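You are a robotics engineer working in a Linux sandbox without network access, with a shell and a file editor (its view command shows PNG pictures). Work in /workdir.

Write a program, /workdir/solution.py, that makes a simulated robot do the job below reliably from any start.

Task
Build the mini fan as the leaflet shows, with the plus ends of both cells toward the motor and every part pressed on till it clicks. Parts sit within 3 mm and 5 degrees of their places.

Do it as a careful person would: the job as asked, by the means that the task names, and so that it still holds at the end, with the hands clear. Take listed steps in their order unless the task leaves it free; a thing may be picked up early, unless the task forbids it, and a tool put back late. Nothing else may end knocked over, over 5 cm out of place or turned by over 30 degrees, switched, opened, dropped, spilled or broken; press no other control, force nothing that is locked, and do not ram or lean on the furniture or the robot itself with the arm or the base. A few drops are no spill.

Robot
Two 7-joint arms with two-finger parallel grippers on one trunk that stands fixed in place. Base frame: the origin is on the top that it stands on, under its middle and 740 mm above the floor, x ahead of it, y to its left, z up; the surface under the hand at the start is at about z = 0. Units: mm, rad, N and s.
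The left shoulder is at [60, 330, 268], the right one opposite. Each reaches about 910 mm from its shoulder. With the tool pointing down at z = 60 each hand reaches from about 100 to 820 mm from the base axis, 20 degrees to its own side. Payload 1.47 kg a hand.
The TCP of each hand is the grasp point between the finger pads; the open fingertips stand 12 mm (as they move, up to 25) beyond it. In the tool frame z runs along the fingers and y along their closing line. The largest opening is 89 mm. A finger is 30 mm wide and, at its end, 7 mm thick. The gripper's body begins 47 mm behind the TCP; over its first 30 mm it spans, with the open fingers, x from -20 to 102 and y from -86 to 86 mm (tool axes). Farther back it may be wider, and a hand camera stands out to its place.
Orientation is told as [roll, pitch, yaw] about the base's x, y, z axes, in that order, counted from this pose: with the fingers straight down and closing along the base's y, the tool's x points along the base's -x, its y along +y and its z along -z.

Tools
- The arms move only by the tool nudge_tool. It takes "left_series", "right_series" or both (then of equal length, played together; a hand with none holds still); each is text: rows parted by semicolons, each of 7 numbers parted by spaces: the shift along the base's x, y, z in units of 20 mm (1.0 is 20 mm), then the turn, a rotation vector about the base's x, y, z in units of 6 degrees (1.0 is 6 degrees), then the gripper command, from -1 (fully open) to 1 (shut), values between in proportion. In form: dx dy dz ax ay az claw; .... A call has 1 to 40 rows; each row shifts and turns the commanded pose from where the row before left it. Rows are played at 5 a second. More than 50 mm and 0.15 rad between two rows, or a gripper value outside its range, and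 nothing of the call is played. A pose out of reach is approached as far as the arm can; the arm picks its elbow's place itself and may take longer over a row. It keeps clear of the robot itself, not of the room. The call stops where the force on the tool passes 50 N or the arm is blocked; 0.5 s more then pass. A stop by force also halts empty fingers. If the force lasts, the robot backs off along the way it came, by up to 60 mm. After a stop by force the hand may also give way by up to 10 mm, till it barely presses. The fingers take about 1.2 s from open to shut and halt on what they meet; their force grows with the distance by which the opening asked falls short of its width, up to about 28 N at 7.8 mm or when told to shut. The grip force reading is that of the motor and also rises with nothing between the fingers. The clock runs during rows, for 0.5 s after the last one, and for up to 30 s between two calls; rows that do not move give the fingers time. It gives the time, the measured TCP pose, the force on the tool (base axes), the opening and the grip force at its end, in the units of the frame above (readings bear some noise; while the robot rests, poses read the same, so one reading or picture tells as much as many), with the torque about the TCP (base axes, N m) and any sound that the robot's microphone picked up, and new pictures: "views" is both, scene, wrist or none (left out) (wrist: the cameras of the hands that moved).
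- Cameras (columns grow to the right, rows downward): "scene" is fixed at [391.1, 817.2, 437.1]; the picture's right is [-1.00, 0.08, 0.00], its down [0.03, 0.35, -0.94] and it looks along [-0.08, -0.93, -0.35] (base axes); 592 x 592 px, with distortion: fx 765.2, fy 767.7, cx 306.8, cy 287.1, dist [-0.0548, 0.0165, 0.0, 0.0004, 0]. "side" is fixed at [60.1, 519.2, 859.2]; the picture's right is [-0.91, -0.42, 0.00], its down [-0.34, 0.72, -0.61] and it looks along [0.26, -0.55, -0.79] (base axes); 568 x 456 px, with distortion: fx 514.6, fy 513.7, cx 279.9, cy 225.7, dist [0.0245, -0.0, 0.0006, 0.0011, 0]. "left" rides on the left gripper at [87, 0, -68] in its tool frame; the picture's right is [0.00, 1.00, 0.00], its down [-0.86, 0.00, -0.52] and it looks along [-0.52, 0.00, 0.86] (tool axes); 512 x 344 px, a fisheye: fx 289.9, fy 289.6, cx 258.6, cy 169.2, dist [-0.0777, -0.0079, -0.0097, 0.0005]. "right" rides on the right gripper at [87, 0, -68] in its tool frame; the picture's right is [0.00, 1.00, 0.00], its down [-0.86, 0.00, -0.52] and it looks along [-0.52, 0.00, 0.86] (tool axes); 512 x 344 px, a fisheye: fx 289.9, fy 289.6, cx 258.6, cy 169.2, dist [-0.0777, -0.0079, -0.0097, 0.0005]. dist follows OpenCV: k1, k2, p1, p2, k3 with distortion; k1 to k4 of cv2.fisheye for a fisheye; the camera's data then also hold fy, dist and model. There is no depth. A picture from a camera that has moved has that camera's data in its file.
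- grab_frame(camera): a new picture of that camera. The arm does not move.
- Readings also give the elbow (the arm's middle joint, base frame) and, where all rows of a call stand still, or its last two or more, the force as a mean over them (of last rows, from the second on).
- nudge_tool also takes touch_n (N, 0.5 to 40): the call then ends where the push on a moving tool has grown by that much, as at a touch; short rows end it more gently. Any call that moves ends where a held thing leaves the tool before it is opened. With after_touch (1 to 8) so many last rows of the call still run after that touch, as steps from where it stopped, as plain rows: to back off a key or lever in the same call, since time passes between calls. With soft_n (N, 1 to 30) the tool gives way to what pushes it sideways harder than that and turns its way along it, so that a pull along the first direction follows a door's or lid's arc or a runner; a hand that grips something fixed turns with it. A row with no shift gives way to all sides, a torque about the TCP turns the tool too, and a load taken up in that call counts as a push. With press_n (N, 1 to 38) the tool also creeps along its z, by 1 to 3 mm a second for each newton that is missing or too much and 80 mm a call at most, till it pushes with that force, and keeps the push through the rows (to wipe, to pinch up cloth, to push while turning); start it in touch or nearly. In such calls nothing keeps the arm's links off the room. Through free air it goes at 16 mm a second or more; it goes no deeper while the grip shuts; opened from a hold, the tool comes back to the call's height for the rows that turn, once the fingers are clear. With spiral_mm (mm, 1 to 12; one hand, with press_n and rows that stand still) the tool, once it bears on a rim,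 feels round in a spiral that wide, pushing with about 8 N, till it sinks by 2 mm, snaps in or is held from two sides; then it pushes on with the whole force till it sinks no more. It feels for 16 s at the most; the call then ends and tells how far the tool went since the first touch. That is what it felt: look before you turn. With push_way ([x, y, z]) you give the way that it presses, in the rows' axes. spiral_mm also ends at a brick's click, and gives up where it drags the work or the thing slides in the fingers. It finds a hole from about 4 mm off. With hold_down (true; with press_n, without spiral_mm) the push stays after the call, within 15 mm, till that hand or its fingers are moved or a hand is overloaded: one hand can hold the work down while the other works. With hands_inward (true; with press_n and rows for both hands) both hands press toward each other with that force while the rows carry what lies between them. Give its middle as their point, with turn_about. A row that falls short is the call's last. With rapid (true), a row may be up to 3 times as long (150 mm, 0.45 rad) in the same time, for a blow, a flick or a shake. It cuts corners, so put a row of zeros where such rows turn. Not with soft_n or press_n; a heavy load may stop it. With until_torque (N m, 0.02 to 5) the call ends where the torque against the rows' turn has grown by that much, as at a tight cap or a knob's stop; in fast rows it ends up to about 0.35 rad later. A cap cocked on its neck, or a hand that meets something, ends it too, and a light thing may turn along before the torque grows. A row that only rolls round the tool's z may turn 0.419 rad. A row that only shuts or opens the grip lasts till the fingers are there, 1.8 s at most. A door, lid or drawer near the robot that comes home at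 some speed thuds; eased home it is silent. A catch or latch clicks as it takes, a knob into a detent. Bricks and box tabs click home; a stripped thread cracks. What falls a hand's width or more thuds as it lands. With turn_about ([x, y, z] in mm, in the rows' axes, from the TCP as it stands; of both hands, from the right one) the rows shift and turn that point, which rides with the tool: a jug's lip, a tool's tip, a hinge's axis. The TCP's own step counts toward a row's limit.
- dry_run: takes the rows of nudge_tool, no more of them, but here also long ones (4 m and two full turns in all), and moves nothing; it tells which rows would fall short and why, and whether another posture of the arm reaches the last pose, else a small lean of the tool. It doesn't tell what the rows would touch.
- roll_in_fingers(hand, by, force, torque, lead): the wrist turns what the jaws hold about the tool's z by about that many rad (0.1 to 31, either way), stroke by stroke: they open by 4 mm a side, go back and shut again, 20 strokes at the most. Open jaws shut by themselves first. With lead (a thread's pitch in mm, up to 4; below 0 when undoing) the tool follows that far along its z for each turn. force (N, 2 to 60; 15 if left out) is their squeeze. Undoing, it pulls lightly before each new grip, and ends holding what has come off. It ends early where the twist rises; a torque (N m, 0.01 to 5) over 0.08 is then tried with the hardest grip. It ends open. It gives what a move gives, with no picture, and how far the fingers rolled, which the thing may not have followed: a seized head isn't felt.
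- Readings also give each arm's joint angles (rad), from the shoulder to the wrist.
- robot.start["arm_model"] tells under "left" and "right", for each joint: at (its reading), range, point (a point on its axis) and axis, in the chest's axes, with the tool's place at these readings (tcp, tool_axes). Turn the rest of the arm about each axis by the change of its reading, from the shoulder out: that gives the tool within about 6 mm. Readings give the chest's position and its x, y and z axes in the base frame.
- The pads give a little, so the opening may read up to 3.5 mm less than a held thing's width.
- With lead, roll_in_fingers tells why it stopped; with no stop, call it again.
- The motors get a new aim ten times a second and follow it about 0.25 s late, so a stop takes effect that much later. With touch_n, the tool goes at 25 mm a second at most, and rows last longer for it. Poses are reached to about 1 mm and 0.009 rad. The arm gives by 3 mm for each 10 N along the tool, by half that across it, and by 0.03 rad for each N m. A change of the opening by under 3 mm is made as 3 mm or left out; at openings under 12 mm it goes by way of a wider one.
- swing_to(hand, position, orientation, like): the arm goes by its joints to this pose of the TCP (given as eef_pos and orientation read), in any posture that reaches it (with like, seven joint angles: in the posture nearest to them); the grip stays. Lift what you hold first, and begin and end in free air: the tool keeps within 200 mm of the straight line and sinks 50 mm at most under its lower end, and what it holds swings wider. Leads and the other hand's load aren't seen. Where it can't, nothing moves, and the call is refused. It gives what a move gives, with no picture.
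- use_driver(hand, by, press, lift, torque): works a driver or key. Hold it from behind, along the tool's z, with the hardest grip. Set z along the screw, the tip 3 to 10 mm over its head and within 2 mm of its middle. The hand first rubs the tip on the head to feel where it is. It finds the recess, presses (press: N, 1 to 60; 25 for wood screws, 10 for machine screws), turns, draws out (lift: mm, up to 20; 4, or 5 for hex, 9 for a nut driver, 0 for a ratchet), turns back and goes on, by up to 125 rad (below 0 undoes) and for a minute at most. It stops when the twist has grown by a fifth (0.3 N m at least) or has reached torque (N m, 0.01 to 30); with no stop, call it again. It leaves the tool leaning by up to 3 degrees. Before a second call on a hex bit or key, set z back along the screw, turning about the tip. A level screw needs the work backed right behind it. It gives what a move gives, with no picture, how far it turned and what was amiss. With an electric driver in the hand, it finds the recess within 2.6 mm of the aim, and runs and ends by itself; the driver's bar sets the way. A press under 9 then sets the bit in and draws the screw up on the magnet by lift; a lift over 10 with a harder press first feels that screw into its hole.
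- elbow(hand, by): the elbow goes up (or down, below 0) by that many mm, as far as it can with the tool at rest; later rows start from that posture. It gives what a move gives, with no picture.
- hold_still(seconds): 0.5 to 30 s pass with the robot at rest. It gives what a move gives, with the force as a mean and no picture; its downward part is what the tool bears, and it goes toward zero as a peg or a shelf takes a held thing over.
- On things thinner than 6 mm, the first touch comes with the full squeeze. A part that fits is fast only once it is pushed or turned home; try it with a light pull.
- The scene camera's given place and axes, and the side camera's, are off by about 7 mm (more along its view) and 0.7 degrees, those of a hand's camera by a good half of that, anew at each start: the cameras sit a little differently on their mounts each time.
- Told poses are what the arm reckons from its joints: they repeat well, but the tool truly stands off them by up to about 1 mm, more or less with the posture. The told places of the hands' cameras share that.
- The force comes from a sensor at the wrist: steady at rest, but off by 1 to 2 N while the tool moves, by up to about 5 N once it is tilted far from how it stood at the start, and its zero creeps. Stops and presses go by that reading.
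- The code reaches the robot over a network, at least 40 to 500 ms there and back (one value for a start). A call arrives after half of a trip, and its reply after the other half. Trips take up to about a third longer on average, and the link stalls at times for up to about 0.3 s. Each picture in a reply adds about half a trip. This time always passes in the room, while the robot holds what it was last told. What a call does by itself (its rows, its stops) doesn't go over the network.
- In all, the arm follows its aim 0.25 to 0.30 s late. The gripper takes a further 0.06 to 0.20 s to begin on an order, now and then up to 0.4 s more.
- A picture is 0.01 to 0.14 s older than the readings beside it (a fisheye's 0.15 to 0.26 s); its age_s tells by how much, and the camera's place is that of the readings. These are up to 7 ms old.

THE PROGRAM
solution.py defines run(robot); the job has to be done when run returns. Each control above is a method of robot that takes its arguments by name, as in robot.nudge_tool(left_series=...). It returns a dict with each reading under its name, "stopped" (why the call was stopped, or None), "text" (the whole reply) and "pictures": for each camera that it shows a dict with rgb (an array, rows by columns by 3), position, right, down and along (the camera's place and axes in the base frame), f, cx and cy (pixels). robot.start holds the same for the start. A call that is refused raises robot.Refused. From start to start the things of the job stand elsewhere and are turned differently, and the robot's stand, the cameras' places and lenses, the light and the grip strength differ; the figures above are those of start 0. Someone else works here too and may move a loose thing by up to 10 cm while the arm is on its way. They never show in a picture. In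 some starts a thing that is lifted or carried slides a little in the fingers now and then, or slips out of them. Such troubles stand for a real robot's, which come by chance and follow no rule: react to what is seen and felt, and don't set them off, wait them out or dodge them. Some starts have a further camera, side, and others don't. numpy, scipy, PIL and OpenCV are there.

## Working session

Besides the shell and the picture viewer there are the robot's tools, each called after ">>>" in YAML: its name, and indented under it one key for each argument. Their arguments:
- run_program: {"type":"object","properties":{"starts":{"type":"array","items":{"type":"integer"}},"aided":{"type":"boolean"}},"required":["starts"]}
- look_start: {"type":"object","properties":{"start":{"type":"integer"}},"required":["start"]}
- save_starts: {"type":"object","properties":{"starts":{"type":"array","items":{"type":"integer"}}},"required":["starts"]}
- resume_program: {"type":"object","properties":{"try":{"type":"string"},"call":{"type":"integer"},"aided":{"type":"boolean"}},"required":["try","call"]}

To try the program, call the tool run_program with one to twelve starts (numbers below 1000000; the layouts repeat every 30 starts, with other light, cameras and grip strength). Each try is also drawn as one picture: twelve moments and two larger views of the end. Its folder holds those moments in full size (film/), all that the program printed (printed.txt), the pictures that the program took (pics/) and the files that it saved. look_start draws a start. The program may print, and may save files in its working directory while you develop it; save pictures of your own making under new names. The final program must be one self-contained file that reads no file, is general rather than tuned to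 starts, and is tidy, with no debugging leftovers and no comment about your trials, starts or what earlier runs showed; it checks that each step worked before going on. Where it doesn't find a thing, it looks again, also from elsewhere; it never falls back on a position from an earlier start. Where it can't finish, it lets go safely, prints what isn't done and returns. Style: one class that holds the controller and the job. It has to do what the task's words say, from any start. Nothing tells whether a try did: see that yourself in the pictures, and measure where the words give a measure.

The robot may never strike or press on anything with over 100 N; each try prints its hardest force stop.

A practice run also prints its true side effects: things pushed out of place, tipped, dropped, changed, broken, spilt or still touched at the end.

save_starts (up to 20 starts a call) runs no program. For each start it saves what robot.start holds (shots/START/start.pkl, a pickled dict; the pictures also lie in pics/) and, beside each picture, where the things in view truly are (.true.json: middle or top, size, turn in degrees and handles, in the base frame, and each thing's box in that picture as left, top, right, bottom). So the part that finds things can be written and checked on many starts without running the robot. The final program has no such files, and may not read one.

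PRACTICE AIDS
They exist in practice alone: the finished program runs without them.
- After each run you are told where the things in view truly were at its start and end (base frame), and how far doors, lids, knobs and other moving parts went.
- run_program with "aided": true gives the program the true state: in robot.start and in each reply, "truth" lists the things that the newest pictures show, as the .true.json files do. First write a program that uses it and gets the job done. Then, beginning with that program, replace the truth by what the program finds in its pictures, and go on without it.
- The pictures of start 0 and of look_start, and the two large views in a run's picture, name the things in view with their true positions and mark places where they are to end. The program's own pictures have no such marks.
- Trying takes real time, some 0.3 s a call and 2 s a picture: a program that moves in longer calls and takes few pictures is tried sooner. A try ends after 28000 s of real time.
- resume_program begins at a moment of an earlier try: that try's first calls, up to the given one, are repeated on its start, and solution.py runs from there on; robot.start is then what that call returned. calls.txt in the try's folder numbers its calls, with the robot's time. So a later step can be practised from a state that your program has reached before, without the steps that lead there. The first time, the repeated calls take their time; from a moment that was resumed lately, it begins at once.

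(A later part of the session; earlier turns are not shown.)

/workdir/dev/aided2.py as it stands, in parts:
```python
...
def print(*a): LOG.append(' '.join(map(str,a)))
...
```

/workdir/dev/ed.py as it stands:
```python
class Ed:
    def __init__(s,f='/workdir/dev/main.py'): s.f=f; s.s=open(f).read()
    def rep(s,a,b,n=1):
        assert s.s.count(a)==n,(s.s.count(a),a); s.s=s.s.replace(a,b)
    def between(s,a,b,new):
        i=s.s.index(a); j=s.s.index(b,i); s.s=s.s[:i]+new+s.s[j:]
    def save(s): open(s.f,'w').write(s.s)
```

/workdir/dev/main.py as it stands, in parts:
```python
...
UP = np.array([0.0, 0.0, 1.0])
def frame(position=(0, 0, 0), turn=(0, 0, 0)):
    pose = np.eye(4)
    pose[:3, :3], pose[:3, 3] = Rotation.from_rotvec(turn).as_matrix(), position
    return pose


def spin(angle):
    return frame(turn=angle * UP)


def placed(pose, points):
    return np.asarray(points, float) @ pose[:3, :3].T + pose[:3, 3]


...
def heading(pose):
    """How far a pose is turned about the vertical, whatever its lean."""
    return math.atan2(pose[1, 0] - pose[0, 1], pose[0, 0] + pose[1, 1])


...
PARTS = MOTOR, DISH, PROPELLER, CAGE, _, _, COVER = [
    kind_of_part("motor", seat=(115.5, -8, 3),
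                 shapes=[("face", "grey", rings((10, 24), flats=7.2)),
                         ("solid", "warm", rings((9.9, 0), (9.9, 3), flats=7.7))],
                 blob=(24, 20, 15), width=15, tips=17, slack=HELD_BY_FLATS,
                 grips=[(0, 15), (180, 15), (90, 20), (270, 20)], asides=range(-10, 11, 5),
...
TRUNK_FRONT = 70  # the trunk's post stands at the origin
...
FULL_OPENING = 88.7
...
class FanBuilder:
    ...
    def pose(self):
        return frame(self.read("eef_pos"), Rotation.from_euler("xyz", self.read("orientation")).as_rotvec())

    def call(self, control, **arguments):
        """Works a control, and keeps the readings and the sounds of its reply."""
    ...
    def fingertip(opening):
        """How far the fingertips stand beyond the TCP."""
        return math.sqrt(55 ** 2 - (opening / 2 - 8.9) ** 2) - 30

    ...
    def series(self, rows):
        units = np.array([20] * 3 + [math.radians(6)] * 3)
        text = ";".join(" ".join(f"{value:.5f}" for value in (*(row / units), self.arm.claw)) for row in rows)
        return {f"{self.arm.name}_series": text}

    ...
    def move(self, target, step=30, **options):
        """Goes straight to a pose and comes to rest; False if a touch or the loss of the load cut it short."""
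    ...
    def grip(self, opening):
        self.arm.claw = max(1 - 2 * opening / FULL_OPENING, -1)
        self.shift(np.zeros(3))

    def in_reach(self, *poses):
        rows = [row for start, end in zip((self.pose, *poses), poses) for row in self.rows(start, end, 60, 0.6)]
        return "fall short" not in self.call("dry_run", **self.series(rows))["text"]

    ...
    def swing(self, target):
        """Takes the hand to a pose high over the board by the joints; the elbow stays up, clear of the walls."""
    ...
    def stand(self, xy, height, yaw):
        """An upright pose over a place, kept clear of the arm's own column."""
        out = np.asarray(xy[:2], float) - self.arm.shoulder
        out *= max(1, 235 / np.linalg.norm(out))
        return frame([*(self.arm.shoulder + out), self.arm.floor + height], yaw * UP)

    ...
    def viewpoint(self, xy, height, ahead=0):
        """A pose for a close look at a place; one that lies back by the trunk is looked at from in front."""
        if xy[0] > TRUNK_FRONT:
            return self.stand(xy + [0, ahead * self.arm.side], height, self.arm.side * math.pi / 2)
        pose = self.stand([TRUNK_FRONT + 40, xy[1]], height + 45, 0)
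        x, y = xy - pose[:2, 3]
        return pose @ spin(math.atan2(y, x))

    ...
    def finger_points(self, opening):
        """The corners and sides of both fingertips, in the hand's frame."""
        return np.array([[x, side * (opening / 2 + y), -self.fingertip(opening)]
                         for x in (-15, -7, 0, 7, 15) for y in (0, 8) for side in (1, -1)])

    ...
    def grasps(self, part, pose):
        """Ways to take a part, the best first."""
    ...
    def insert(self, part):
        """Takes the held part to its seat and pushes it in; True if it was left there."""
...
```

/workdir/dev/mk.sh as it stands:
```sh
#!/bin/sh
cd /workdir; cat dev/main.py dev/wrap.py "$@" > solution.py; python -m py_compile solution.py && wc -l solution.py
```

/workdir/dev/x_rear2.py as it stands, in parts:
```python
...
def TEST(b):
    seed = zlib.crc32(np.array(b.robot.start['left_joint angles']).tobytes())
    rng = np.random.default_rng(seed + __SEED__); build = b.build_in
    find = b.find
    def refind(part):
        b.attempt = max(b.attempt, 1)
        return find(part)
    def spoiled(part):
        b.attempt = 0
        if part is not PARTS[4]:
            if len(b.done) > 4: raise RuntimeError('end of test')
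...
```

```bash
cd /workdir && cp dev/main_v043.py solution.py; for s in 107 110 104 108 109; do echo "== $s"; sed -n '/SPOILED/,$p' runs/047_start$s/log.txt | grep -E "swing|locate|pick |set_down|insert|stopped|build_in|land|dry_run|reach" | sed -E 's/^[0-9.]+ //; s/short by [0-9.]+ mm and [0-9.]+ rad//; s/row [0-9, ]+//g; s/turned by .*//' | cut -c1-210 | awk '{c[$0]++; if(c[$0]==1) o[++n]=$0} END{for(i=1;i<=n;i++) print c[o[i]], o[i]}' | grep -v "270\.\|269\.\|299\.\|300\." | head -22; done
```

```text
== 107
1    swing left [0.737, -0.33, 0.04, 2.166, 0.017, 1.307, 0.768] -> [1.826, -0.688, -0.367, 2.848, -0.278, 0.967, 0.122] [85.3, 69.4, 145.2]
1 locate first cell [view,view] blob[86.0, 14.0]40x14 => [first cell,P(84.4,7.3,7.5|-0.0,-0.0,-87.9)] 
78    !! dry_run left hand would fall short: (: the arm would meet the robot's body; ; another posture of the arm reaches the last pose)
72    !! dry_run left hand would fall short: (: the arm would meet the robot's body; ; no clear posture reaches the last pose from here; it does with the tool 
1    swing left [1.916, -0.59, -0.3, 2.21, -0.171, 1.501, 0.106] -> [-0.531, -0.691, -0.033, 2.299, -0.019, 1.536, -2.128] [289.8, 480.4, 345.0]
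== 110
1    swing left [0.731, -0.328, 0.044, 2.164, 0.017, 1.306, 0.768] -> [0.986, -0.726, 0.37, 2.728, 0.265, 1.119, 1.15] [109.7, 63.1, 190.6]
1 locate first cell [view,view] blob[42.0, 60.0]39x16 => [first cell,P(42.3,53.4,7.1|0.0,0.0,-89.5)] 
112    !! dry_run left hand would fall short: (: the arm would meet the robot's body; ; no clear posture reaches the last pose from here)
3    !! dry_run left hand would fall short: (: the arm would meet the robot's body; ; another posture of the arm reaches the last pose)
12    !! dry_run left hand would fall short: (: the arm would meet the robot's body; ; no clear posture reaches the last pose from here; it does with the tool 
3    !! dry_run left hand would fall short: (: joint 4, 7 at its end (1 is at the shoulder); ; another posture of the arm reaches the last pose)
6    !! dry_run left hand would fall short: (: joint 4, 7 at its end (1 is at the shoulder); ; no clear posture reaches the last pose from here; it does with the tool 
3    !! dry_run left hand would fall short: (: joint 4, 7 at its end (1 is at the shoulder); ; no clear posture reaches the last pose from here)
6    !! dry_run left hand would fall short: (: joint 4 at its end (1 is at the shoulder); ; another posture of the arm reaches the last pose)
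5    !! dry_run left hand would fall short: (: joint 4 at its end (1 is at the shoulder); ; no clear posture reaches the last pose from here; it does with the tool 
1    swing left [0.944, -0.737, 0.286, 2.297, 0.19, 1.557, 1.157] -> [-0.531, -0.695, -0.033, 2.302, -0.017, 1.532, -2.121] [290.0, 480.0, 345.2]
== 104
1    swing left [0.749, -0.33, 0.033, 2.168, 0.007, 1.3, 0.775] -> [1.347, -0.574, 0.052, 2.672, 0.028, 1.044, 1.375] [109.8, 38.3, 190.2]
1 locate first cell [view,view] blob[63.0, 40.0]40x15 => [first cell,P(62.2,34.0,7.4|-0.0,-0.0,-90.2)] 
1    pic 33 4_pick [([76.0, -35.0, 7.0], -53.0, 85, 0.0), ([315.0, 230.0, 32.0], -90.0, 2, 25.0)]
1 pick first cell P(62.2,34.0,7.4|-0.0,-0.0,-90.2) => False EMPTY
1    swing left [0.742, -0.33, 0.04, 2.168, 0.01, 1.306, 0.775] -> [1.072, -0.51, 0.461, 2.724, 0.276, 0.899, -0.262] [73.8, 25.9, 145.4]
3    !! nudge_tool left hand out of reach, approached as far as the arm can: (: the arm would meet the robot's body; )
1 locate first cell [view,view] blob[74.0, -29.0]41x15 => [first cell,P(76.8,-34.7,7.4|0.0,-0.0,-52.7)] 
210    !! dry_run left hand would fall short: (: the arm would meet the robot's body; ; another posture of the arm reaches the last pose)
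23    !! dry_run left hand would fall short: (: the arm would meet the robot's body; ; no clear posture reaches the last pose from here; it does with the tool 
182    !! dry_run left hand would fall short: (: the arm would meet the robot's body; ; no clear posture reaches the last pose from here)
1    pic 45 4_pick [([76.0, -35.0, 7.0], -53.0, 85, 0.0), ([315.0, 230.0, 32.0], -90.0, 2, 25.0)]
1 pick first cell P(76.8,-34.7,7.4|0.0,-0.0,-52.7) => False EMPTY
1    swing left [0.74, -0.332, 0.037, 2.168, 0.017, 1.302, 0.768] -> [1.075, -0.51, 0.463, 2.724, 0.274, 0.899, -0.262] [72.6, 25.7, 145.3]
1 locate first cell [view,view] blob[74.0, -29.0]41x15 => [first cell,P(76.7,-34.9,7.4|-0.0,-0.0,-52.6)] 
1    pic 57 4_pick [([76.0, -35.0, 7.0], -53.0, 85, 0.0), ([315.0, 230.0, 32.0], -90.0, 2, 25.0)]
1 pick first cell P(76.7,-34.9,7.4|-0.0,-0.0,-52.6) => False EMPTY
1    swing left [0.747, -0.33, 0.033, 2.166, 0.01, 1.304, 0.77] -> [1.073, -0.506, 0.459, 2.724, 0.278, 0.902, -0.265] [72.8, 26.4, 144.8]
1 locate first cell [view,view] blob[74.0, -29.0]41x15 => [first cell,P(76.6,-35.0,7.4|-0.0,-0.0,-52.6)] 
1    swing left [1.037, -0.616, 0.346, 2.217, 0.199, 1.511, -0.258] -> [-0.524, -0.689, -0.037, 2.297, -0.023, 1.536, -2.121] [289.9, 480.3, 344.8]
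== 108
1    swing left [0.735, -0.332, 0.042, 2.168, 0.017, 1.302, 0.764] -> [0.988, -0.682, 0.375, 2.707, 0.26, 1.094, 1.166] [110.2, 53.2, 190.0]
1 locate first cell [view,view] blob[54.0, 52.0]39x16 => [first cell,P(52.9,45.7,6.8|0.0,-0.0,-90.3)] 
1    pic 33 4_pick [([84.0, -13.0, 7.0], -23.0, 56, -3.0), ([315.0, 230.0, 32.0], -90.0, 2, 25.0)]
1 pick first cell P(52.9,45.7,6.8|0.0,-0.0,-90.3) => False EMPTY
6    !! nudge_tool left hand out of reach, approached as far as the arm can: (: the arm would meet the robot's body; )
1    swing left [0.74, -0.332, 0.037, 2.168, 0.017, 1.304, 0.768] -> [1.107, -0.602, 0.428, 2.791, 0.29, 0.934, -0.283] [74.3, 48.5, 144.7]
1 locate first cell [view,view] blob[86.0, -12.0]26x14 => [first cell,P(83.4,-13.4,6.8|-0.0,-0.0,-22.8)] 
310    !! dry_run left hand would fall short: (: the arm would meet the robot's body; ; another posture of the arm reaches the last pose)
213    !! dry_run left hand would fall short: (: the arm would meet the robot's body; ; no clear posture reaches the last pose from here)
1    pic 45 4_pick [([84.0, -13.0, 7.0], -23.0, 56, -3.0), ([315.0, 230.0, 32.0], -90.0, 2, 25.0)]
1 pick first cell P(83.4,-13.4,6.8|-0.0,-0.0,-22.8) => False EMPTY
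1    swing left [0.749, -0.33, 0.031, 2.166, 0.012, 1.304, 0.773] -> [1.105, -0.602, 0.426, 2.791, 0.291, 0.934, -0.286] [74.5, 48.6, 144.9]
1 locate first cell [view,view] blob[86.0, -12.0]26x14 => [first cell,P(83.3,-13.4,6.8|0.0,-0.0,-22.6)] 
1    pic 57 4_pick [([84.0, -13.0, 7.0], -23.0, 56, -3.0), ([315.0, 230.0, 32.0], -90.0, 2, 25.0)]
1 pick first cell P(83.3,-13.4,6.8|0.0,-0.0,-22.6) => False EMPTY
1    swing left [0.74, -0.328, 0.037, 2.166, 0.014, 1.304, 0.768] -> [1.107, -0.602, 0.426, 2.793, 0.293, 0.93, -0.288] [74.2, 48.6, 144.4]
1 locate first cell [view,view] blob[86.0, -12.0]26x14 => [first cell,P(83.3,-13.3,6.8|0.0,-0.0,-22.5)] 
1    pic 69 4_pick [([84.0, -13.0, 7.0], -23.0, 56, -3.0), ([315.0, 230.0, 32.0], -90.0, 2, 25.0)]
1 pick first cell P(83.3,-13.3,6.8|0.0,-0.0,-22.5) => False EMPTY
1    swing left [0.733, -0.326, 0.045, 2.162, 0.016, 1.311, 0.771] -> [1.11, -0.604, 0.422, 2.793, 0.29, 0.93, -0.286] [74.4, 48.6, 144.9]
1 locate first cell [view,view] blob[86.0, -13.0]26x14 => [first cell,P(83.4,-13.3,6.8|0.0,-0.0,-22.3)] 
1    swing left [1.031, -0.6, 0.337, 2.211, 0.187, 1.503, -0.272] -> [-0.524, -0.696, -0.035, 2.302, -0.024, 1.532, -2.119] [289.5, 480.2, 345.1]
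== 109
1    swing left [0.735, -0.33, 0.044, 2.166, 0.014, 1.304, 0.77] -> [1.061, -0.66, 0.311, 2.704, 0.213, 1.082, 1.21] [109.6, 50.9, 189.8]
1 locate first cell [view,view] blob[50.0, 50.0]39x16 => [first cell,P(49.4,43.5,7.0|-0.0,0.0,-90.7)] 
3    !! dry_run left hand would fall short: (: the arm would meet the robot's body; ; no clear posture reaches the last pose from here; it does with the tool 
21    !! dry_run left hand would fall short: (: the arm would meet the robot's body; ; no clear posture reaches the last pose from here)
1    pic 33 4_pick [([50.0, 43.0, 7.0], -90.0, 25, -2.0), ([315.0, 230.0, 32.0], -90.0, 2, 25.0)]
1    pic 34 4_pick [([50.0, 44.0, 7.0], -90.0, 28, -3.0), ([315.0, 230.0, 32.0], -90.0, 2, 25.0)]
1 pick first cell P(49.4,43.5,7.0|-0.0,0.0,-90.7) => True P(10.5,-0.3,-26.8|23.2,0.5,89.2) P(69.1,43.7,27.5|0.1,-23.2,179.3) w49.1 False
1    !! nudge_tool left hand out of reach, approached as far as the arm can: (: the arm would meet the robot's body; )
1    !! nudge_tool stopped in (left hand): the force on the tool changed by as much as was asked; the commanded pose now lies on the row's line, as far along as the tool got
1 set_down  => None 
1    swing left [0.984, -0.468, -0.059, 2.279, -0.031, 1.33, -2.204] -> [0.583, -0.733, -0.459, 2.854, -0.361, 1.0, -1.136] [315.0, 294.4, 145.4]
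1 locate first cell [view,view] blob[316.0, 239.0]41x15 => [first cell,P(314.5,231.3,32.0|-0.0,-0.0,-90.0)] 
1    pic 38 4_pick [([239.0, -176.0, 32.0], -89.0, 43, 22.0), ([315.0, 230.0, 32.0], -90.0, 2, 25.0)]
1    pic 39 4_pick [([239.0, -176.0, 32.0], -89.0, 43, 22.0), ([314.0, 230.0, 33.0], -90.0, 5, 25.0)]
1 pick first cell P(314.5,231.3,32.0|-0.0,-0.0,-90.0) => True P(0.7,0.7,-21.4|0.0,-0.1,-180.0) P(314.7,230.6,53.4|-0.2,-0.1,90.1) w14.0 True
1 insert first cell => True 
1 build_in first cell => None 
1    swing left [0.988, -0.271, -0.227, 1.977, -0.058, 1.426, -0.794] -> [-0.525, -0.695, -0.038, 2.3, -0.019, 1.534, -2.122] [289.6, 480.1, 345.2]
```

```bash
cd /workdir && python - <<'E'
import sys; sys.path.insert(0,'dev')
from ed import Ed
e=Ed()
e.rep('''        if xy[0] > TRUNK_FRONT:
            return self.stand(xy + [0, ahead''','''        if xy[0] > TRUNK_FRONT and np.linalg.norm(xy) > POST_CLEARANCE:
            return self.stand(xy + [0, ahead''')
e.rep('''self.stand([TRUNK_FRONT + 40, xy[1]], height + 45, 0)''','''self.stand([max(xy[0], TRUNK_FRONT) + 40, xy[1]], height + 45, 0)''')
e.rep('''(np.zeros(2), 140)''','''(np.zeros(2), POST_CLEARANCE)''')
e.rep('''TRUNK_FRONT = 70  # the trunk's post stands at the origin
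''','''TRUNK_FRONT = 70
POST_CLEARANCE = 140  # what an upright hand keeps from the trunk's post, which stands at the origin
''')
e.save()
E
cat > /tmp/x_post.py <<'E'

def run(robot):
    b = FanBuilder(robot)
    b.arm = b.arms[0]
    b.board[310:610, 300:800] = 1
    b.bare = lambda views: b.board
    for x, y, yaw in ((45, 46, -82), (42, 53, -89.5), (84, 7, -88), (76, -35, -53), (84, -13, -23), (62, 34, -90), (100, 60, -90), (130, 0, -90), (145, 0, -90), (75, 110, -90), (50, -20, -90)):
        xy = np.array([x, y], float)
        b.swing(frame([270, 60, 300])); b.swing(b.viewpoint(xy, 120, 55)); b.move(b.viewpoint(xy, 75))
        cell = frame([x, y, 7], math.radians(yaw) * UP)
        last = ''
        for n, g in enumerate(b.grasps(PARTS[4], cell)[:150]):
            rows = [row for s, e in ((b.pose, g.hand @ frame(45 * UP)), (g.hand @ frame(45 * UP), g.hand)) for row in b.rows(s, e, 60, 0.6)]
            t = b.call("dry_run", **b.series(rows))["text"]
            if n == 0: last = t
            if 'fall short' not in t:
                print((x, y), 'rank', n, 'width', g.width, g.opening, g.hand[:3, 3].round(), g.hand[:3, 2].round(2), round(math.degrees(heading(g.hand))), round(g.cost, 1)); break
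        else:
            print((x, y), 'NONE', last[:300])
            for n, g in enumerate(b.grasps(PARTS[4], cell)[:250]):
                b.arm.claw = 1 - 2 * g.opening / FULL_OPENING
                if b.in_reach(g.hand @ frame(45 * UP), g.hand):
                    print('   with its opening: rank', n, 'width', g.width, g.opening, g.hand[:3, 3].round(), g.hand[:3, 2].round(2), round(math.degrees(heading(g.hand))), round(g.cost, 1)); break
            b.arm.claw = -1
E
cat dev/main.py /tmp/x_post.py > solution.py; python -m py_compile solution.py
```

```text
(no output)
```

>>> resume_program:
  try: "043_start138"
  call: 413

```text
start 138: the program ran to its end; ended at 665 s after 454 calls; force stops 0; side effects: none; picture: runs/048_start138/film.png
truly, at the start (base frame, mm): fan motor middle [280.0, -145.0, 42.0], turned -90.0 degrees; guard dish middle [285.0, -220.0, 31.0], turned -90.0 degrees; fan propeller middle [370.0, -140.0, 41.0], turned -90.0 degrees; guard cage middle [385.0, -220.0, 36.0], turned -90.0 degrees; blue cell middle [265.0, 230.0, 32.0], turned -90.0 degrees; blue cell middle [315.0, 230.0, 32.0], turned -90.0 degrees; battery cover middle [420.0, 230.0, 35.0], turned -90.0 degrees; fan stick middle [357.0, 45.0, 38.0], turned -90.0 degrees; mini fan board middle [350.0, 25.0, 21.0], turned -90.0 degrees; mini fan leaflet middle [617.0, 49.0, 133.0], turned -91.0 degrees
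truly, at the end (base frame, mm): guard dish middle [352.0, -36.0, 47.0], turned -90.0 degrees; fan propeller middle [352.0, -36.0, 61.0], turned -90.0 degrees; guard cage middle [352.0, -36.0, 60.0], turned -90.0 degrees; blue cell middle [360.0, 52.0, 45.0], turned -90.0 degrees; blue cell middle [45.0, 46.0, 7.0], turned -82.0 degrees; battery cover middle [420.0, 230.0, 35.0], turned -90.0 degrees; mini fan board middle [350.0, 25.0, 21.0], turned -90.0 degrees; fan stick middle [357.0, 46.0, 38.0], turned -90.0 degrees
(45, 46) rank 0 width 50 70 [63. 49. 27.] [0.32 0.04 0.95] -172 8.4
(42, 53) NONE left hand would fall short: row 3 (row 3: the arm would meet the robot's body; short by 32.0 mm and 0.0 rad; no clear posture reaches the last pose from here)
(84, 7) rank 0 width 50 70 [89.  7. 26.] [0.24 0.01 0.97] -178 2.4
(76, -35) rank 0 width 14 34 [ 79. -39.  29.] [ 0.15 -0.19  0.97] 127 3.3
(84, -13) rank 0 width 14 34 [ 89. -15.  29.] [ 0.22 -0.09  0.97] 157 2.9
(62, 34) rank 0 width 50 70 [80. 34. 26.] [0.3  0.   0.95] 180 5.5
(100, 60) rank 0 width 14 34 [102.  60.  28.] [0.1  0.   0.99] 90 0.5
(130, 0) rank 0 width 14 34 [131.   0.  28.] [0.04 0.   1.  ] 90 0.2
(145, 0) rank 0 width 14 34 [145.   0.  28.] [0. 0. 1.] 90 0.2
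(75, 110) rank 0 width 50 70 [ 76. 110.  26.] [0.03 0.   1.  ] 0 1.8
(50, -20) rank 0 width 50 70 [ 69. -20.  27.] [0.37 0.   0.93] 180 8.2
```

```bash
cd /workdir && cat > /tmp/x_post.py <<'E'

def run(robot):
    b = FanBuilder(robot)
    b.arm = b.arms[0]
    for x, y, yaw in ((42, 53, -89.5), (38, 58, -90)):
      cell = frame([x, y, 7], math.radians(yaw) * UP)
      for opening in (88, 55):
        b.grip(opening)
        for aside in (-12, -14, -16):
            out = []
            for lean in (0.1, 0.2, 0.3, 0.45, 0.6):
                pinch = cell @ spin(math.radians(270)) @ frame([aside, 0, -0.5])
                hand = frame(pinch[:3, 3], cell[:3, 0] * -lean) @ frame(-pinch[:3, 3]) @ pinch @ frame((b.fingertip(50) - 3) * UP)
                low = placed(hand, b.finger_points(54))[:, 2].min()
                hand = frame(max(1 - low, 0) * UP) @ hand
                out.append('ok' if b.in_reach(hand @ frame(45 * UP), hand) else 'X')
            print((x, y), opening, aside, out)
E
cat dev/main.py /tmp/x_post.py > solution.py; python -m py_compile solution.py
```

```text
(no output)
```

>>> resume_program:
  try: "043_start138"
  call: 413

```text
start 138: the program ran to its end; ended at 496 s after 64 calls; force stops 0; side effects: none; picture: runs/049_start138/film.png
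truly, at the start (base frame, mm): fan motor middle [280.0, -145.0, 42.0], turned -90.0 degrees; guard dish middle [285.0, -220.0, 31.0], turned -90.0 degrees; fan propeller middle [370.0, -140.0, 41.0], turned -90.0 degrees; guard cage middle [385.0, -220.0, 36.0], turned -90.0 degrees; blue cell middle [265.0, 230.0, 32.0], turned -90.0 degrees; blue cell middle [315.0, 230.0, 32.0], turned -90.0 degrees; battery cover middle [420.0, 230.0, 35.0], turned -90.0 degrees; fan stick middle [357.0, 45.0, 38.0], turned -90.0 degrees; mini fan board middle [350.0, 25.0, 21.0], turned -90.0 degrees; mini fan leaflet middle [617.0, 49.0, 133.0], turned -91.0 degrees
truly, at the end (base frame, mm): guard dish middle [352.0, -36.0, 47.0], turned -90.0 degrees; fan propeller middle [352.0, -36.0, 61.0], turned -90.0 degrees; guard cage middle [352.0, -36.0, 60.0], turned -90.0 degrees; blue cell middle [360.0, 52.0, 45.0], turned -90.0 degrees; blue cell middle [45.0, 46.0, 7.0], turned -82.0 degrees; battery cover middle [420.0, 230.0, 35.0], turned -90.0 degrees; fan stick middle [357.0, 46.0, 38.0], turned -90.0 degrees; mini fan board middle [350.0, 25.0, 21.0], turned -90.0 degrees
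(42, 53) 88 -12 ['X', 'X', 'X', 'X', 'X']
(42, 53) 88 -14 ['X', 'X', 'X', 'X', 'X']
(42, 53) 88 -16 ['X', 'X', 'X', 'X', 'X']
(42, 53) 55 -12 ['X', 'X', 'X', 'X', 'X']
(42, 53) 55 -14 ['X', 'X', 'X', 'X', 'X']
(42, 53) 55 -16 ['X', 'X', 'X', 'ok', 'ok']
(38, 58) 88 -12 ['X', 'X', 'X', 'X', 'X']
(38, 58) 88 -14 ['X', 'X', 'X', 'X', 'X']
(38, 58) 88 -16 ['X', 'X', 'X', 'X', 'X']
(38, 58) 55 -12 ['X', 'X', 'X', 'X', 'X']
(38, 58) 55 -14 ['X', 'X', 'X', 'X', 'X']
(38, 58) 55 -16 ['X', 'X', 'X', 'X', 'X']
```

```bash
cd /workdir && cat > /tmp/x_post.py <<'E'

def run(robot):
    b = FanBuilder(robot)
    b.arm = b.arms[0]
    for x, y, yaw in ((42, 53, -89.5), (30, 62, -75), (0, 80, -90)):
      cell = frame([x, y, 7], math.radians(yaw) * UP)
      for turn in (0, 180):
        for aside in (20, 28):
            out = []
            for roll, pitch in ((0, 0.2), (0, 0.35), (0.2, 0), (0.15, 0.15), (0.22, 0.2), (0.22, 0.35)):
                pinch = cell @ frame([-aside, 0, -0.5])
                hand = pinch @ frame(turn=[-roll, -pitch, 0]) @ spin(math.radians(turn)) @ frame((b.fingertip(14) - 3) * UP)
                low = placed(hand, b.finger_points(18))[:, 2].min()
                hand = frame(max(1 - low, 0) * UP) @ hand
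                out.append('ok' if b.in_reach(hand @ frame(45 * UP), hand) else 'X')
            print((x, y), turn, aside, out, hand[:3, 3].round(), hand[:3, 2].round(2))
E
cat dev/main.py /tmp/x_post.py > solution.py; python -m py_compile solution.py
```

```text
(no output)
```

>>> resume_program:
  try: "043_start138"
  call: 413

```text
start 138: the program ran to its end; ended at 492 s after 72 calls; force stops 0; side effects: none; picture: runs/050_start138/film.png
truly, at the start (base frame, mm): fan motor middle [280.0, -145.0, 42.0], turned -90.0 degrees; guard dish middle [285.0, -220.0, 31.0], turned -90.0 degrees; fan propeller middle [370.0, -140.0, 41.0], turned -90.0 degrees; guard cage middle [385.0, -220.0, 36.0], turned -90.0 degrees; blue cell middle [265.0, 230.0, 32.0], turned -90.0 degrees; blue cell middle [315.0, 230.0, 32.0], turned -90.0 degrees; battery cover middle [420.0, 230.0, 35.0], turned -90.0 degrees; fan stick middle [357.0, 45.0, 38.0], turned -90.0 degrees; mini fan board middle [350.0, 25.0, 21.0], turned -90.0 degrees; mini fan leaflet middle [617.0, 49.0, 133.0], turned -91.0 degrees
truly, at the end (base frame, mm): guard dish middle [352.0, -36.0, 47.0], turned -90.0 degrees; fan propeller middle [352.0, -36.0, 61.0], turned -90.0 degrees; guard cage middle [352.0, -36.0, 60.0], turned -90.0 degrees; blue cell middle [360.0, 52.0, 45.0], turned -90.0 degrees; blue cell middle [45.0, 46.0, 7.0], turned -82.0 degrees; battery cover middle [420.0, 230.0, 35.0], turned -90.0 degrees; fan stick middle [357.0, 46.0, 38.0], turned -90.0 degrees; mini fan board middle [350.0, 25.0, 21.0], turned -90.0 degrees
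(42, 53) 0 20 ['X', 'X', 'ok', 'ok', 'X', 'X'] [46. 81. 33.] [0.21 0.34 0.92]
(42, 53) 0 28 ['X', 'X', 'ok', 'ok', 'X', 'X'] [46. 89. 33.] [0.21 0.34 0.92]
(42, 53) 180 20 ['ok', 'X', 'ok', 'ok', 'ok', 'X'] [46. 81. 33.] [0.21 0.34 0.92]
(42, 53) 180 28 ['ok', 'X', 'ok', 'ok', 'ok', 'X'] [46. 89. 33.] [0.21 0.34 0.92]
(30, 62) 0 20 ['X', 'X', 'X', 'X', 'X', 'X'] [27. 90. 33.] [0.12 0.38 0.92]
(30, 62) 0 28 ['X', 'X', 'X', 'X', 'X', 'X'] [25. 97. 33.] [0.12 0.38 0.92]
(30, 62) 180 20 ['ok', 'X', 'ok', 'ok', 'X', 'X'] [27. 90. 33.] [0.12 0.38 0.92]
(30, 62) 180 28 ['ok', 'X', 'ok', 'ok', 'X', 'X'] [25. 97. 33.] [0.12 0.38 0.92]
(0, 80) 0 20 ['X', 'X', 'ok', 'X', 'X', 'X'] [  5. 107.  33.] [0.21 0.34 0.92]
(0, 80) 0 28 ['X', 'X', 'ok', 'X', 'X', 'X'] [  5. 115.  33.] [0.21 0.34 0.92]
(0, 80) 180 20 ['X', 'X', 'X', 'X', 'X', 'X'] [  5. 107.  33.] [0.21 0.34 0.92]
(0, 80) 180 28 ['ok', 'X', 'X', 'ok', 'X', 'X'] [  5. 115.  33.] [0.21 0.34 0.92]
```

```bash
cd /workdir && python - <<'E'
import sys; sys.path.insert(0,'dev')
from ed import Ed
e=Ed()
e.between('''        least, outward = self.lean(pose[:2, 3])
''','''            hand = pinch @ frame(turn=axis''','''        options = []
        for (turn, width), aside, gap, extra, axis in product(part.grips, part.asides, (20, 9, 5), (0, 0.08, 0.17),
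                                                              np.eye(3)[:2]):
            opening, usual = min(width + gap, FULL_OPENING), width == part.width
            if axis[0] and not (part.free == 0 and usual) or turn % 180 and abs(aside) > 12:
                continue  # the pads would not stay on the part
            pinch = pose @ spin(math.radians(turn)) @ frame([aside, 0, part.tips + 3])
            least, outward = self.lean(pinch[:2, 3])
            gain = pinch[:3, :3] @ axis @ outward
''')
e.rep('''asides=range(-12, 13, 2)''','''asides=range(-24, 25, 3)''')
e.rep('''+ 0.6 * (not usual)
''','''+ 0.6 * (not usual) + 0.3 * axis[1]
''')
e.save()
E
grep -n "def lean" -A38 dev/main.py; awk 'length>120' dev/main.py; sed -e "s/__YS__/[20, 45, 55, 60, 60]/; s/__SEED__/3/" dev/x_rear2.py > /tmp/x.py; dev/mk.sh /tmp/x.py
```

```text
805:    def lean(self, xy):
806-        """How far, and about which axis, a hand at a place must lean away from its column or the trunk's post."""
807-        near, out = max((clear - math.dist(xy, post), tuple(xy - post))
808-                        for post, clear in ((self.arm.shoulder, 185), (np.zeros(2), POST_CLEARANCE)))
809-        return max(near, 0) / 230, np.cross(UP, [*out, 0]) / math.hypot(*out)
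810-
811-    def grasps(self, part, pose):
812-        """Ways to take a part, the best first."""
813-        obstacles, nominal = self.obstacles(pose[:2, 3]), self.arm.side * math.pi / 2
814-        options = []
815-        for (turn, width), aside, gap, extra, axis in product(part.grips, part.asides, (20, 9, 5), (0, 0.08, 0.17),
816-                                                              np.eye(3)[:2]):
817-            opening, usual = min(width + gap, FULL_OPENING), width == part.width
818-            if axis[0] and not (part.free == 0 and usual) or turn % 180 and abs(aside) > 12:
819-                continue  # the pads would not stay on the part
820-            pinch = pose @ spin(math.radians(turn)) @ frame([aside, 0, part.tips + 3])
821-            least, outward = self.lean(pinch[:2, 3])
822-            gain = pinch[:3, :3] @ axis @ outward
823-            hand = pinch @ frame(turn=axis * math.copysign(least + extra, gain))
824-            hand = hand @ frame((self.fingertip(width) - 3) * UP)
825-            low = placed(hand, self.finger_points(width + 4))[:, 2].min() - self.surface(pose[:2, 3])
826-            hand = frame(max(1 - low, 0) * UP) @ hand
827-            tips = placed(hand, self.finger_points(opening))
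828-            cost = 10 * self.on_map(obstacles, tips).mean() + 4 / gap + 2 * max(1 - low, 0)
829-            cost += 0.6 * (aside != 0) + 0.02 * abs(aside) + 0.6 * (not usual) + 0.3 * axis[1]
830-            cost += 30 * extra + 20 * (least + extra) * (1 - abs(gain)) + 20 * abs(pinch[2, 1])
831-            cost += 0.5 * abs(wrap(heading(hand) - nominal)) + 20 * max(abs(self.wrist(hand)) - 2.7, 0)
832-            cost += 2 * abs(math.sin(math.radians(turn))) * (part.free is None)
833-            cost += np.maximum(60 - np.hypot(*tips.T[:2]), 0).mean()
834-            cost += 0.1 * max(110 - np.hypot(*placed(hand, CAMERA)[:2]), 0)
835-            options.append(Record(cost=cost, hand=hand, opening=opening, width=width, tips=tips,
836-                                  plain=usual and aside == 0))
837-        return sorted(options, key=lambda option: option.cost)
838-
839-    def holding(self):
840-        """Whether the part is still between the fingers."""
841-        if self.held and self.read("opening") < self.held.grasp.width - 5:
842-            self.held = None
843-        return self.held is not None
1220 solution.py
```

>>> run_program:
  starts: [101,102,104,106,107,108,109,110]
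  aided: true

```text
start 101: the program ran to its end; ended at 379 s after 236 calls; force stops 0; side effects: none; picture: runs/051_start101/film.png
truly, at the start (base frame, mm): fan motor middle [280.0, -145.0, 42.0], turned -90.0 degrees; guard dish middle [285.0, -220.0, 31.0], turned -90.0 degrees; fan propeller middle [370.0, -140.0, 41.0], turned -90.0 degrees; guard cage middle [385.0, -220.0, 36.0], turned -90.0 degrees; blue cell middle [265.0, 230.0, 32.0], turned -90.0 degrees; blue cell middle [315.0, 230.0, 32.0], turned -90.0 degrees; battery cover middle [420.0, 230.0, 35.0], turned -90.0 degrees; fan stick middle [357.0, 45.0, 38.0], turned -90.0 degrees; mini fan board middle [350.0, 25.0, 21.0], turned -90.0 degrees; mini fan leaflet middle [613.0, 20.0, 133.0], turned -91.0 degrees
truly, at the end (base frame, mm): fan motor middle [280.0, -145.0, 42.0], turned -90.0 degrees; guard dish middle [285.0, -220.0, 31.0], turned -90.0 degrees; fan propeller middle [370.0, -140.0, 41.0], turned -90.0 degrees; guard cage middle [385.0, -220.0, 36.0], turned -90.0 degrees; blue cell middle [361.0, 52.0, 45.0], turned -90.0 degrees; blue cell middle [231.0, -197.0, 32.0], turned -88.0 degrees; battery cover middle [420.0, 230.0, 35.0], turned -90.0 degrees
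ROLL 21
Stopped: end of test. Not fitted: second cell, cover

start 102: the program ran to its end; ended at 347 s after 316 calls; force stops 0; side effects: none; picture: runs/051_start102/film.png
truly, at the start (base frame, mm): fan motor middle [280.0, -145.0, 42.0], turned -90.0 degrees; guard dish middle [285.0, -220.0, 31.0], turned -90.0 degrees; fan propeller middle [370.0, -140.0, 41.0], turned -90.0 degrees; guard cage middle [385.0, -220.0, 36.0], turned -90.0 degrees; blue cell middle [265.0, 230.0, 32.0], turned -90.0 degrees; blue cell middle [315.0, 230.0, 32.0], turned -90.0 degrees; battery cover middle [420.0, 230.0, 35.0], turned -90.0 degrees; fan stick middle [357.0, 45.0, 38.0], turned -90.0 degrees; mini fan board middle [350.0, 25.0, 21.0], turned -90.0 degrees; mini fan leaflet middle [625.0, 76.0, 133.0], turned -89.0 degrees
truly, at the end (base frame, mm): fan motor middle [280.0, -145.0, 42.0], turned -90.0 degrees; guard dish middle [285.0, -220.0, 31.0], turned -90.0 degrees; fan propeller middle [370.0, -140.0, 41.0], turned -90.0 degrees; guard cage middle [385.0, -220.0, 36.0], turned -90.0 degrees; blue cell middle [360.0, 51.0, 45.0], turned -90.0 degrees; blue cell middle [315.0, 230.0, 32.0], turned -90.0 degrees; battery cover middle [420.0, 230.0, 35.0], turned -90.0 degrees
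ROLL 71
Stopped: end of test. Not fitted: second cell, cover

start 104: the program ran to its end; ended at 527 s after 415 calls; force stops 0; side effects: none; picture: runs/051_start104/film.png
truly, at the start (base frame, mm): fan motor middle [280.0, -145.0, 42.0], turned -90.0 degrees; guard dish middle [285.0, -220.0, 31.0], turned -90.0 degrees; fan propeller middle [370.0, -140.0, 41.0], turned -90.0 degrees; guard cage middle [385.0, -220.0, 36.0], turned -90.0 degrees; blue cell middle [265.0, 230.0, 32.0], turned -90.0 degrees; blue cell middle [315.0, 230.0, 32.0], turned -90.0 degrees; battery cover middle [420.0, 230.0, 35.0], turned -90.0 degrees; mini fan leaflet middle [619.0, 39.0, 133.0], turned -91.0 degrees; fan stick middle [357.0, 45.0, 38.0], turned -90.0 degrees; mini fan board middle [350.0, 25.0, 21.0], turned -90.0 degrees
truly, at the end (base frame, mm): fan motor middle [281.0, -145.0, 42.0], turned -89.0 degrees; guard dish middle [285.0, -220.0, 31.0], turned -90.0 degrees; fan propeller middle [370.0, -140.0, 41.0], turned -90.0 degrees; guard cage middle [385.0, -220.0, 36.0], turned -90.0 degrees; blue cell middle [266.0, -151.0, 32.0], turned -87.0 degrees; blue cell middle [360.0, 50.0, 45.0], turned -90.0 degrees; battery cover middle [420.0, 230.0, 35.0], turned -90.0 degrees
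ROLL 56
Stopped: end of test. Not fitted: second cell, cover

start 106: the program ran to its end; ended at 321 s after 242 calls; force stops 0; side effects: none; picture: runs/051_start106/film.png
truly, at the start (base frame, mm): fan motor middle [280.0, -145.0, 42.0], turned -90.0 degrees; guard dish middle [285.0, -220.0, 31.0], turned -90.0 degrees; fan propeller middle [370.0, -140.0, 41.0], turned -90.0 degrees; guard cage middle [385.0, -220.0, 36.0], turned -90.0 degrees; blue cell middle [265.0, 230.0, 32.0], turned -90.0 degrees; blue cell middle [315.0, 230.0, 32.0], turned -90.0 degrees; battery cover middle [420.0, 230.0, 35.0], turned -90.0 degrees; fan stick middle [357.0, 45.0, 38.0], turned -90.0 degrees; mini fan board middle [350.0, 25.0, 21.0], turned -90.0 degrees; mini fan leaflet middle [620.0, 63.0, 133.0], turned -91.0 degrees
truly, at the end (base frame, mm): fan motor middle [280.0, -145.0, 42.0], turned -90.0 degrees; guard dish middle [285.0, -220.0, 31.0], turned -90.0 degrees; fan propeller middle [370.0, -140.0, 41.0], turned -90.0 degrees; guard cage middle [385.0, -220.0, 36.0], turned -90.0 degrees; blue cell middle [360.0, 52.0, 45.0], turned -90.0 degrees; blue cell middle [233.0, -147.0, 32.0], turned -90.0 degrees; battery cover middle [420.0, 230.0, 35.0], turned -90.0 degrees
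ROLL 59
Stopped: end of test. Not fitted: second cell, cover

start 107: the program ran to its end; ended at 270 s after 198 calls; force stops 0; side effects: fan cell on the floor; picture: runs/051_start107/film.png
truly, at the start (base frame, mm): fan motor middle [280.0, -145.0, 42.0], turned -90.0 degrees; guard dish middle [285.0, -220.0, 31.0], turned -90.0 degrees; fan propeller middle [370.0, -140.0, 41.0], turned -90.0 degrees; guard cage middle [385.0, -220.0, 36.0], turned -90.0 degrees; blue cell middle [265.0, 230.0, 32.0], turned -90.0 degrees; blue cell middle [315.0, 230.0, 32.0], turned -90.0 degrees; battery cover middle [420.0, 230.0, 35.0], turned -90.0 degrees; fan stick middle [357.0, 45.0, 38.0], turned -90.0 degrees; mini fan board middle [350.0, 25.0, 21.0], turned -90.0 degrees; mini fan leaflet middle [631.0, 63.0, 133.0], turned -91.0 degrees
truly, at the end (base frame, mm): fan motor middle [280.0, -145.0, 42.0], turned -90.0 degrees; guard dish middle [285.0, -220.0, 31.0], turned -90.0 degrees; fan propeller middle [370.0, -140.0, 41.0], turned -90.0 degrees; guard cage middle [385.0, -220.0, 36.0], turned -90.0 degrees; blue cell middle [-106.0, 328.0, -733.0], turned 47.0 degrees; blue cell middle [315.0, 230.0, 32.0], turned -90.0 degrees; battery cover middle [420.0, 230.0, 35.0], turned -90.0 degrees
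ROLL 72
Stopped: the first cell was not found. Not fitted: first cell, second cell, cover

start 108: the program ran to its end; ended at 697 s after 481 calls; force stops 0; side effects: none; picture: runs/051_start108/film.png
truly, at the start (base frame, mm): fan motor middle [280.0, -145.0, 42.0], turned -90.0 degrees; guard dish middle [285.0, -220.0, 31.0], turned -90.0 degrees; fan propeller middle [370.0, -140.0, 41.0], turned -90.0 degrees; guard cage middle [385.0, -220.0, 36.0], turned -90.0 degrees; blue cell middle [265.0, 230.0, 32.0], turned -90.0 degrees; blue cell middle [315.0, 230.0, 32.0], turned -90.0 degrees; battery cover middle [420.0, 230.0, 35.0], turned -90.0 degrees; fan stick middle [357.0, 45.0, 38.0], turned -90.0 degrees; mini fan leaflet middle [617.0, 49.0, 133.0], turned -91.0 degrees; mini fan board middle [350.0, 25.0, 21.0], turned -90.0 degrees
truly, at the end (base frame, mm): fan motor middle [280.0, -145.0, 42.0], turned -90.0 degrees; guard dish middle [285.0, -220.0, 31.0], turned -90.0 degrees; fan propeller middle [370.0, -140.0, 41.0], turned -90.0 degrees; guard cage middle [385.0, -220.0, 36.0], turned -90.0 degrees; blue cell middle [361.0, 52.0, 44.0], turned -90.0 degrees; blue cell middle [315.0, 230.0, 32.0], turned -90.0 degrees; battery cover middle [420.0, 230.0, 35.0], turned -90.0 degrees
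ROLL 53
Stopped: end of test. Not fitted: second cell, cover

start 109: the program ran to its end; ended at 957 s after 1335 calls; force stops 0; side effects: none; picture: runs/051_start109/film.png
truly, at the start (base frame, mm): fan motor middle [280.0, -145.0, 42.0], turned -90.0 degrees; guard dish middle [285.0, -220.0, 31.0], turned -90.0 degrees; fan propeller middle [370.0, -140.0, 41.0], turned -90.0 degrees; guard cage middle [385.0, -220.0, 36.0], turned -90.0 degrees; blue cell middle [265.0, 230.0, 32.0], turned -90.0 degrees; blue cell middle [315.0, 230.0, 32.0], turned -90.0 degrees; battery cover middle [420.0, 230.0, 35.0], turned -90.0 degrees; fan stick middle [357.0, 45.0, 38.0], turned -90.0 degrees; mini fan board middle [350.0, 25.0, 21.0], turned -90.0 degrees; mini fan leaflet middle [615.0, -14.0, 133.0], turned -90.0 degrees
truly, at the end (base frame, mm): fan motor middle [280.0, -145.0, 42.0], turned -90.0 degrees; guard dish middle [285.0, -220.0, 31.0], turned -90.0 degrees; fan propeller middle [370.0, -140.0, 41.0], turned -90.0 degrees; guard cage middle [385.0, -220.0, 36.0], turned -90.0 degrees; blue cell middle [42.0, 53.0, 7.0], turned -88.0 degrees; blue cell middle [315.0, 230.0, 32.0], turned -90.0 degrees; battery cover middle [420.0, 230.0, 35.0], turned -90.0 degrees
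ROLL 53
Stopped: the first cell is out of reach. Not fitted: first cell, second cell, cover

start 110: the program ran to its end; ended at 315 s after 252 calls; force stops 0; side effects: none; picture: runs/051_start110/film.png
truly, at the start (base frame, mm): fan motor middle [280.0, -145.0, 42.0], turned -90.0 degrees; guard dish middle [285.0, -220.0, 31.0], turned -90.0 degrees; fan propeller middle [370.0, -140.0, 41.0], turned -90.0 degrees; guard cage middle [385.0, -220.0, 36.0], turned -90.0 degrees; blue cell middle [265.0, 230.0, 32.0], turned -90.0 degrees; blue cell middle [315.0, 230.0, 32.0], turned -90.0 degrees; battery cover middle [420.0, 230.0, 35.0], turned -90.0 degrees; fan stick middle [357.0, 45.0, 38.0], turned -90.0 degrees; mini fan board middle [350.0, 25.0, 21.0], turned -90.0 degrees; mini fan leaflet middle [619.0, 31.0, 133.0], turned -89.0 degrees
truly, at the end (base frame, mm): fan motor middle [280.0, -145.0, 42.0], turned -90.0 degrees; guard dish middle [285.0, -220.0, 31.0], turned -90.0 degrees; fan propeller middle [370.0, -140.0, 41.0], turned -90.0 degrees; guard cage middle [385.0, -220.0, 36.0], turned -90.0 degrees; blue cell middle [359.0, 51.0, 44.0], turned -90.0 degrees; blue cell middle [315.0, 230.0, 32.0], turned -90.0 degrees; battery cover middle [420.0, 230.0, 35.0], turned -90.0 degrees
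ROLL 67
Stopped: end of test. Not fitted: second cell, cover
```

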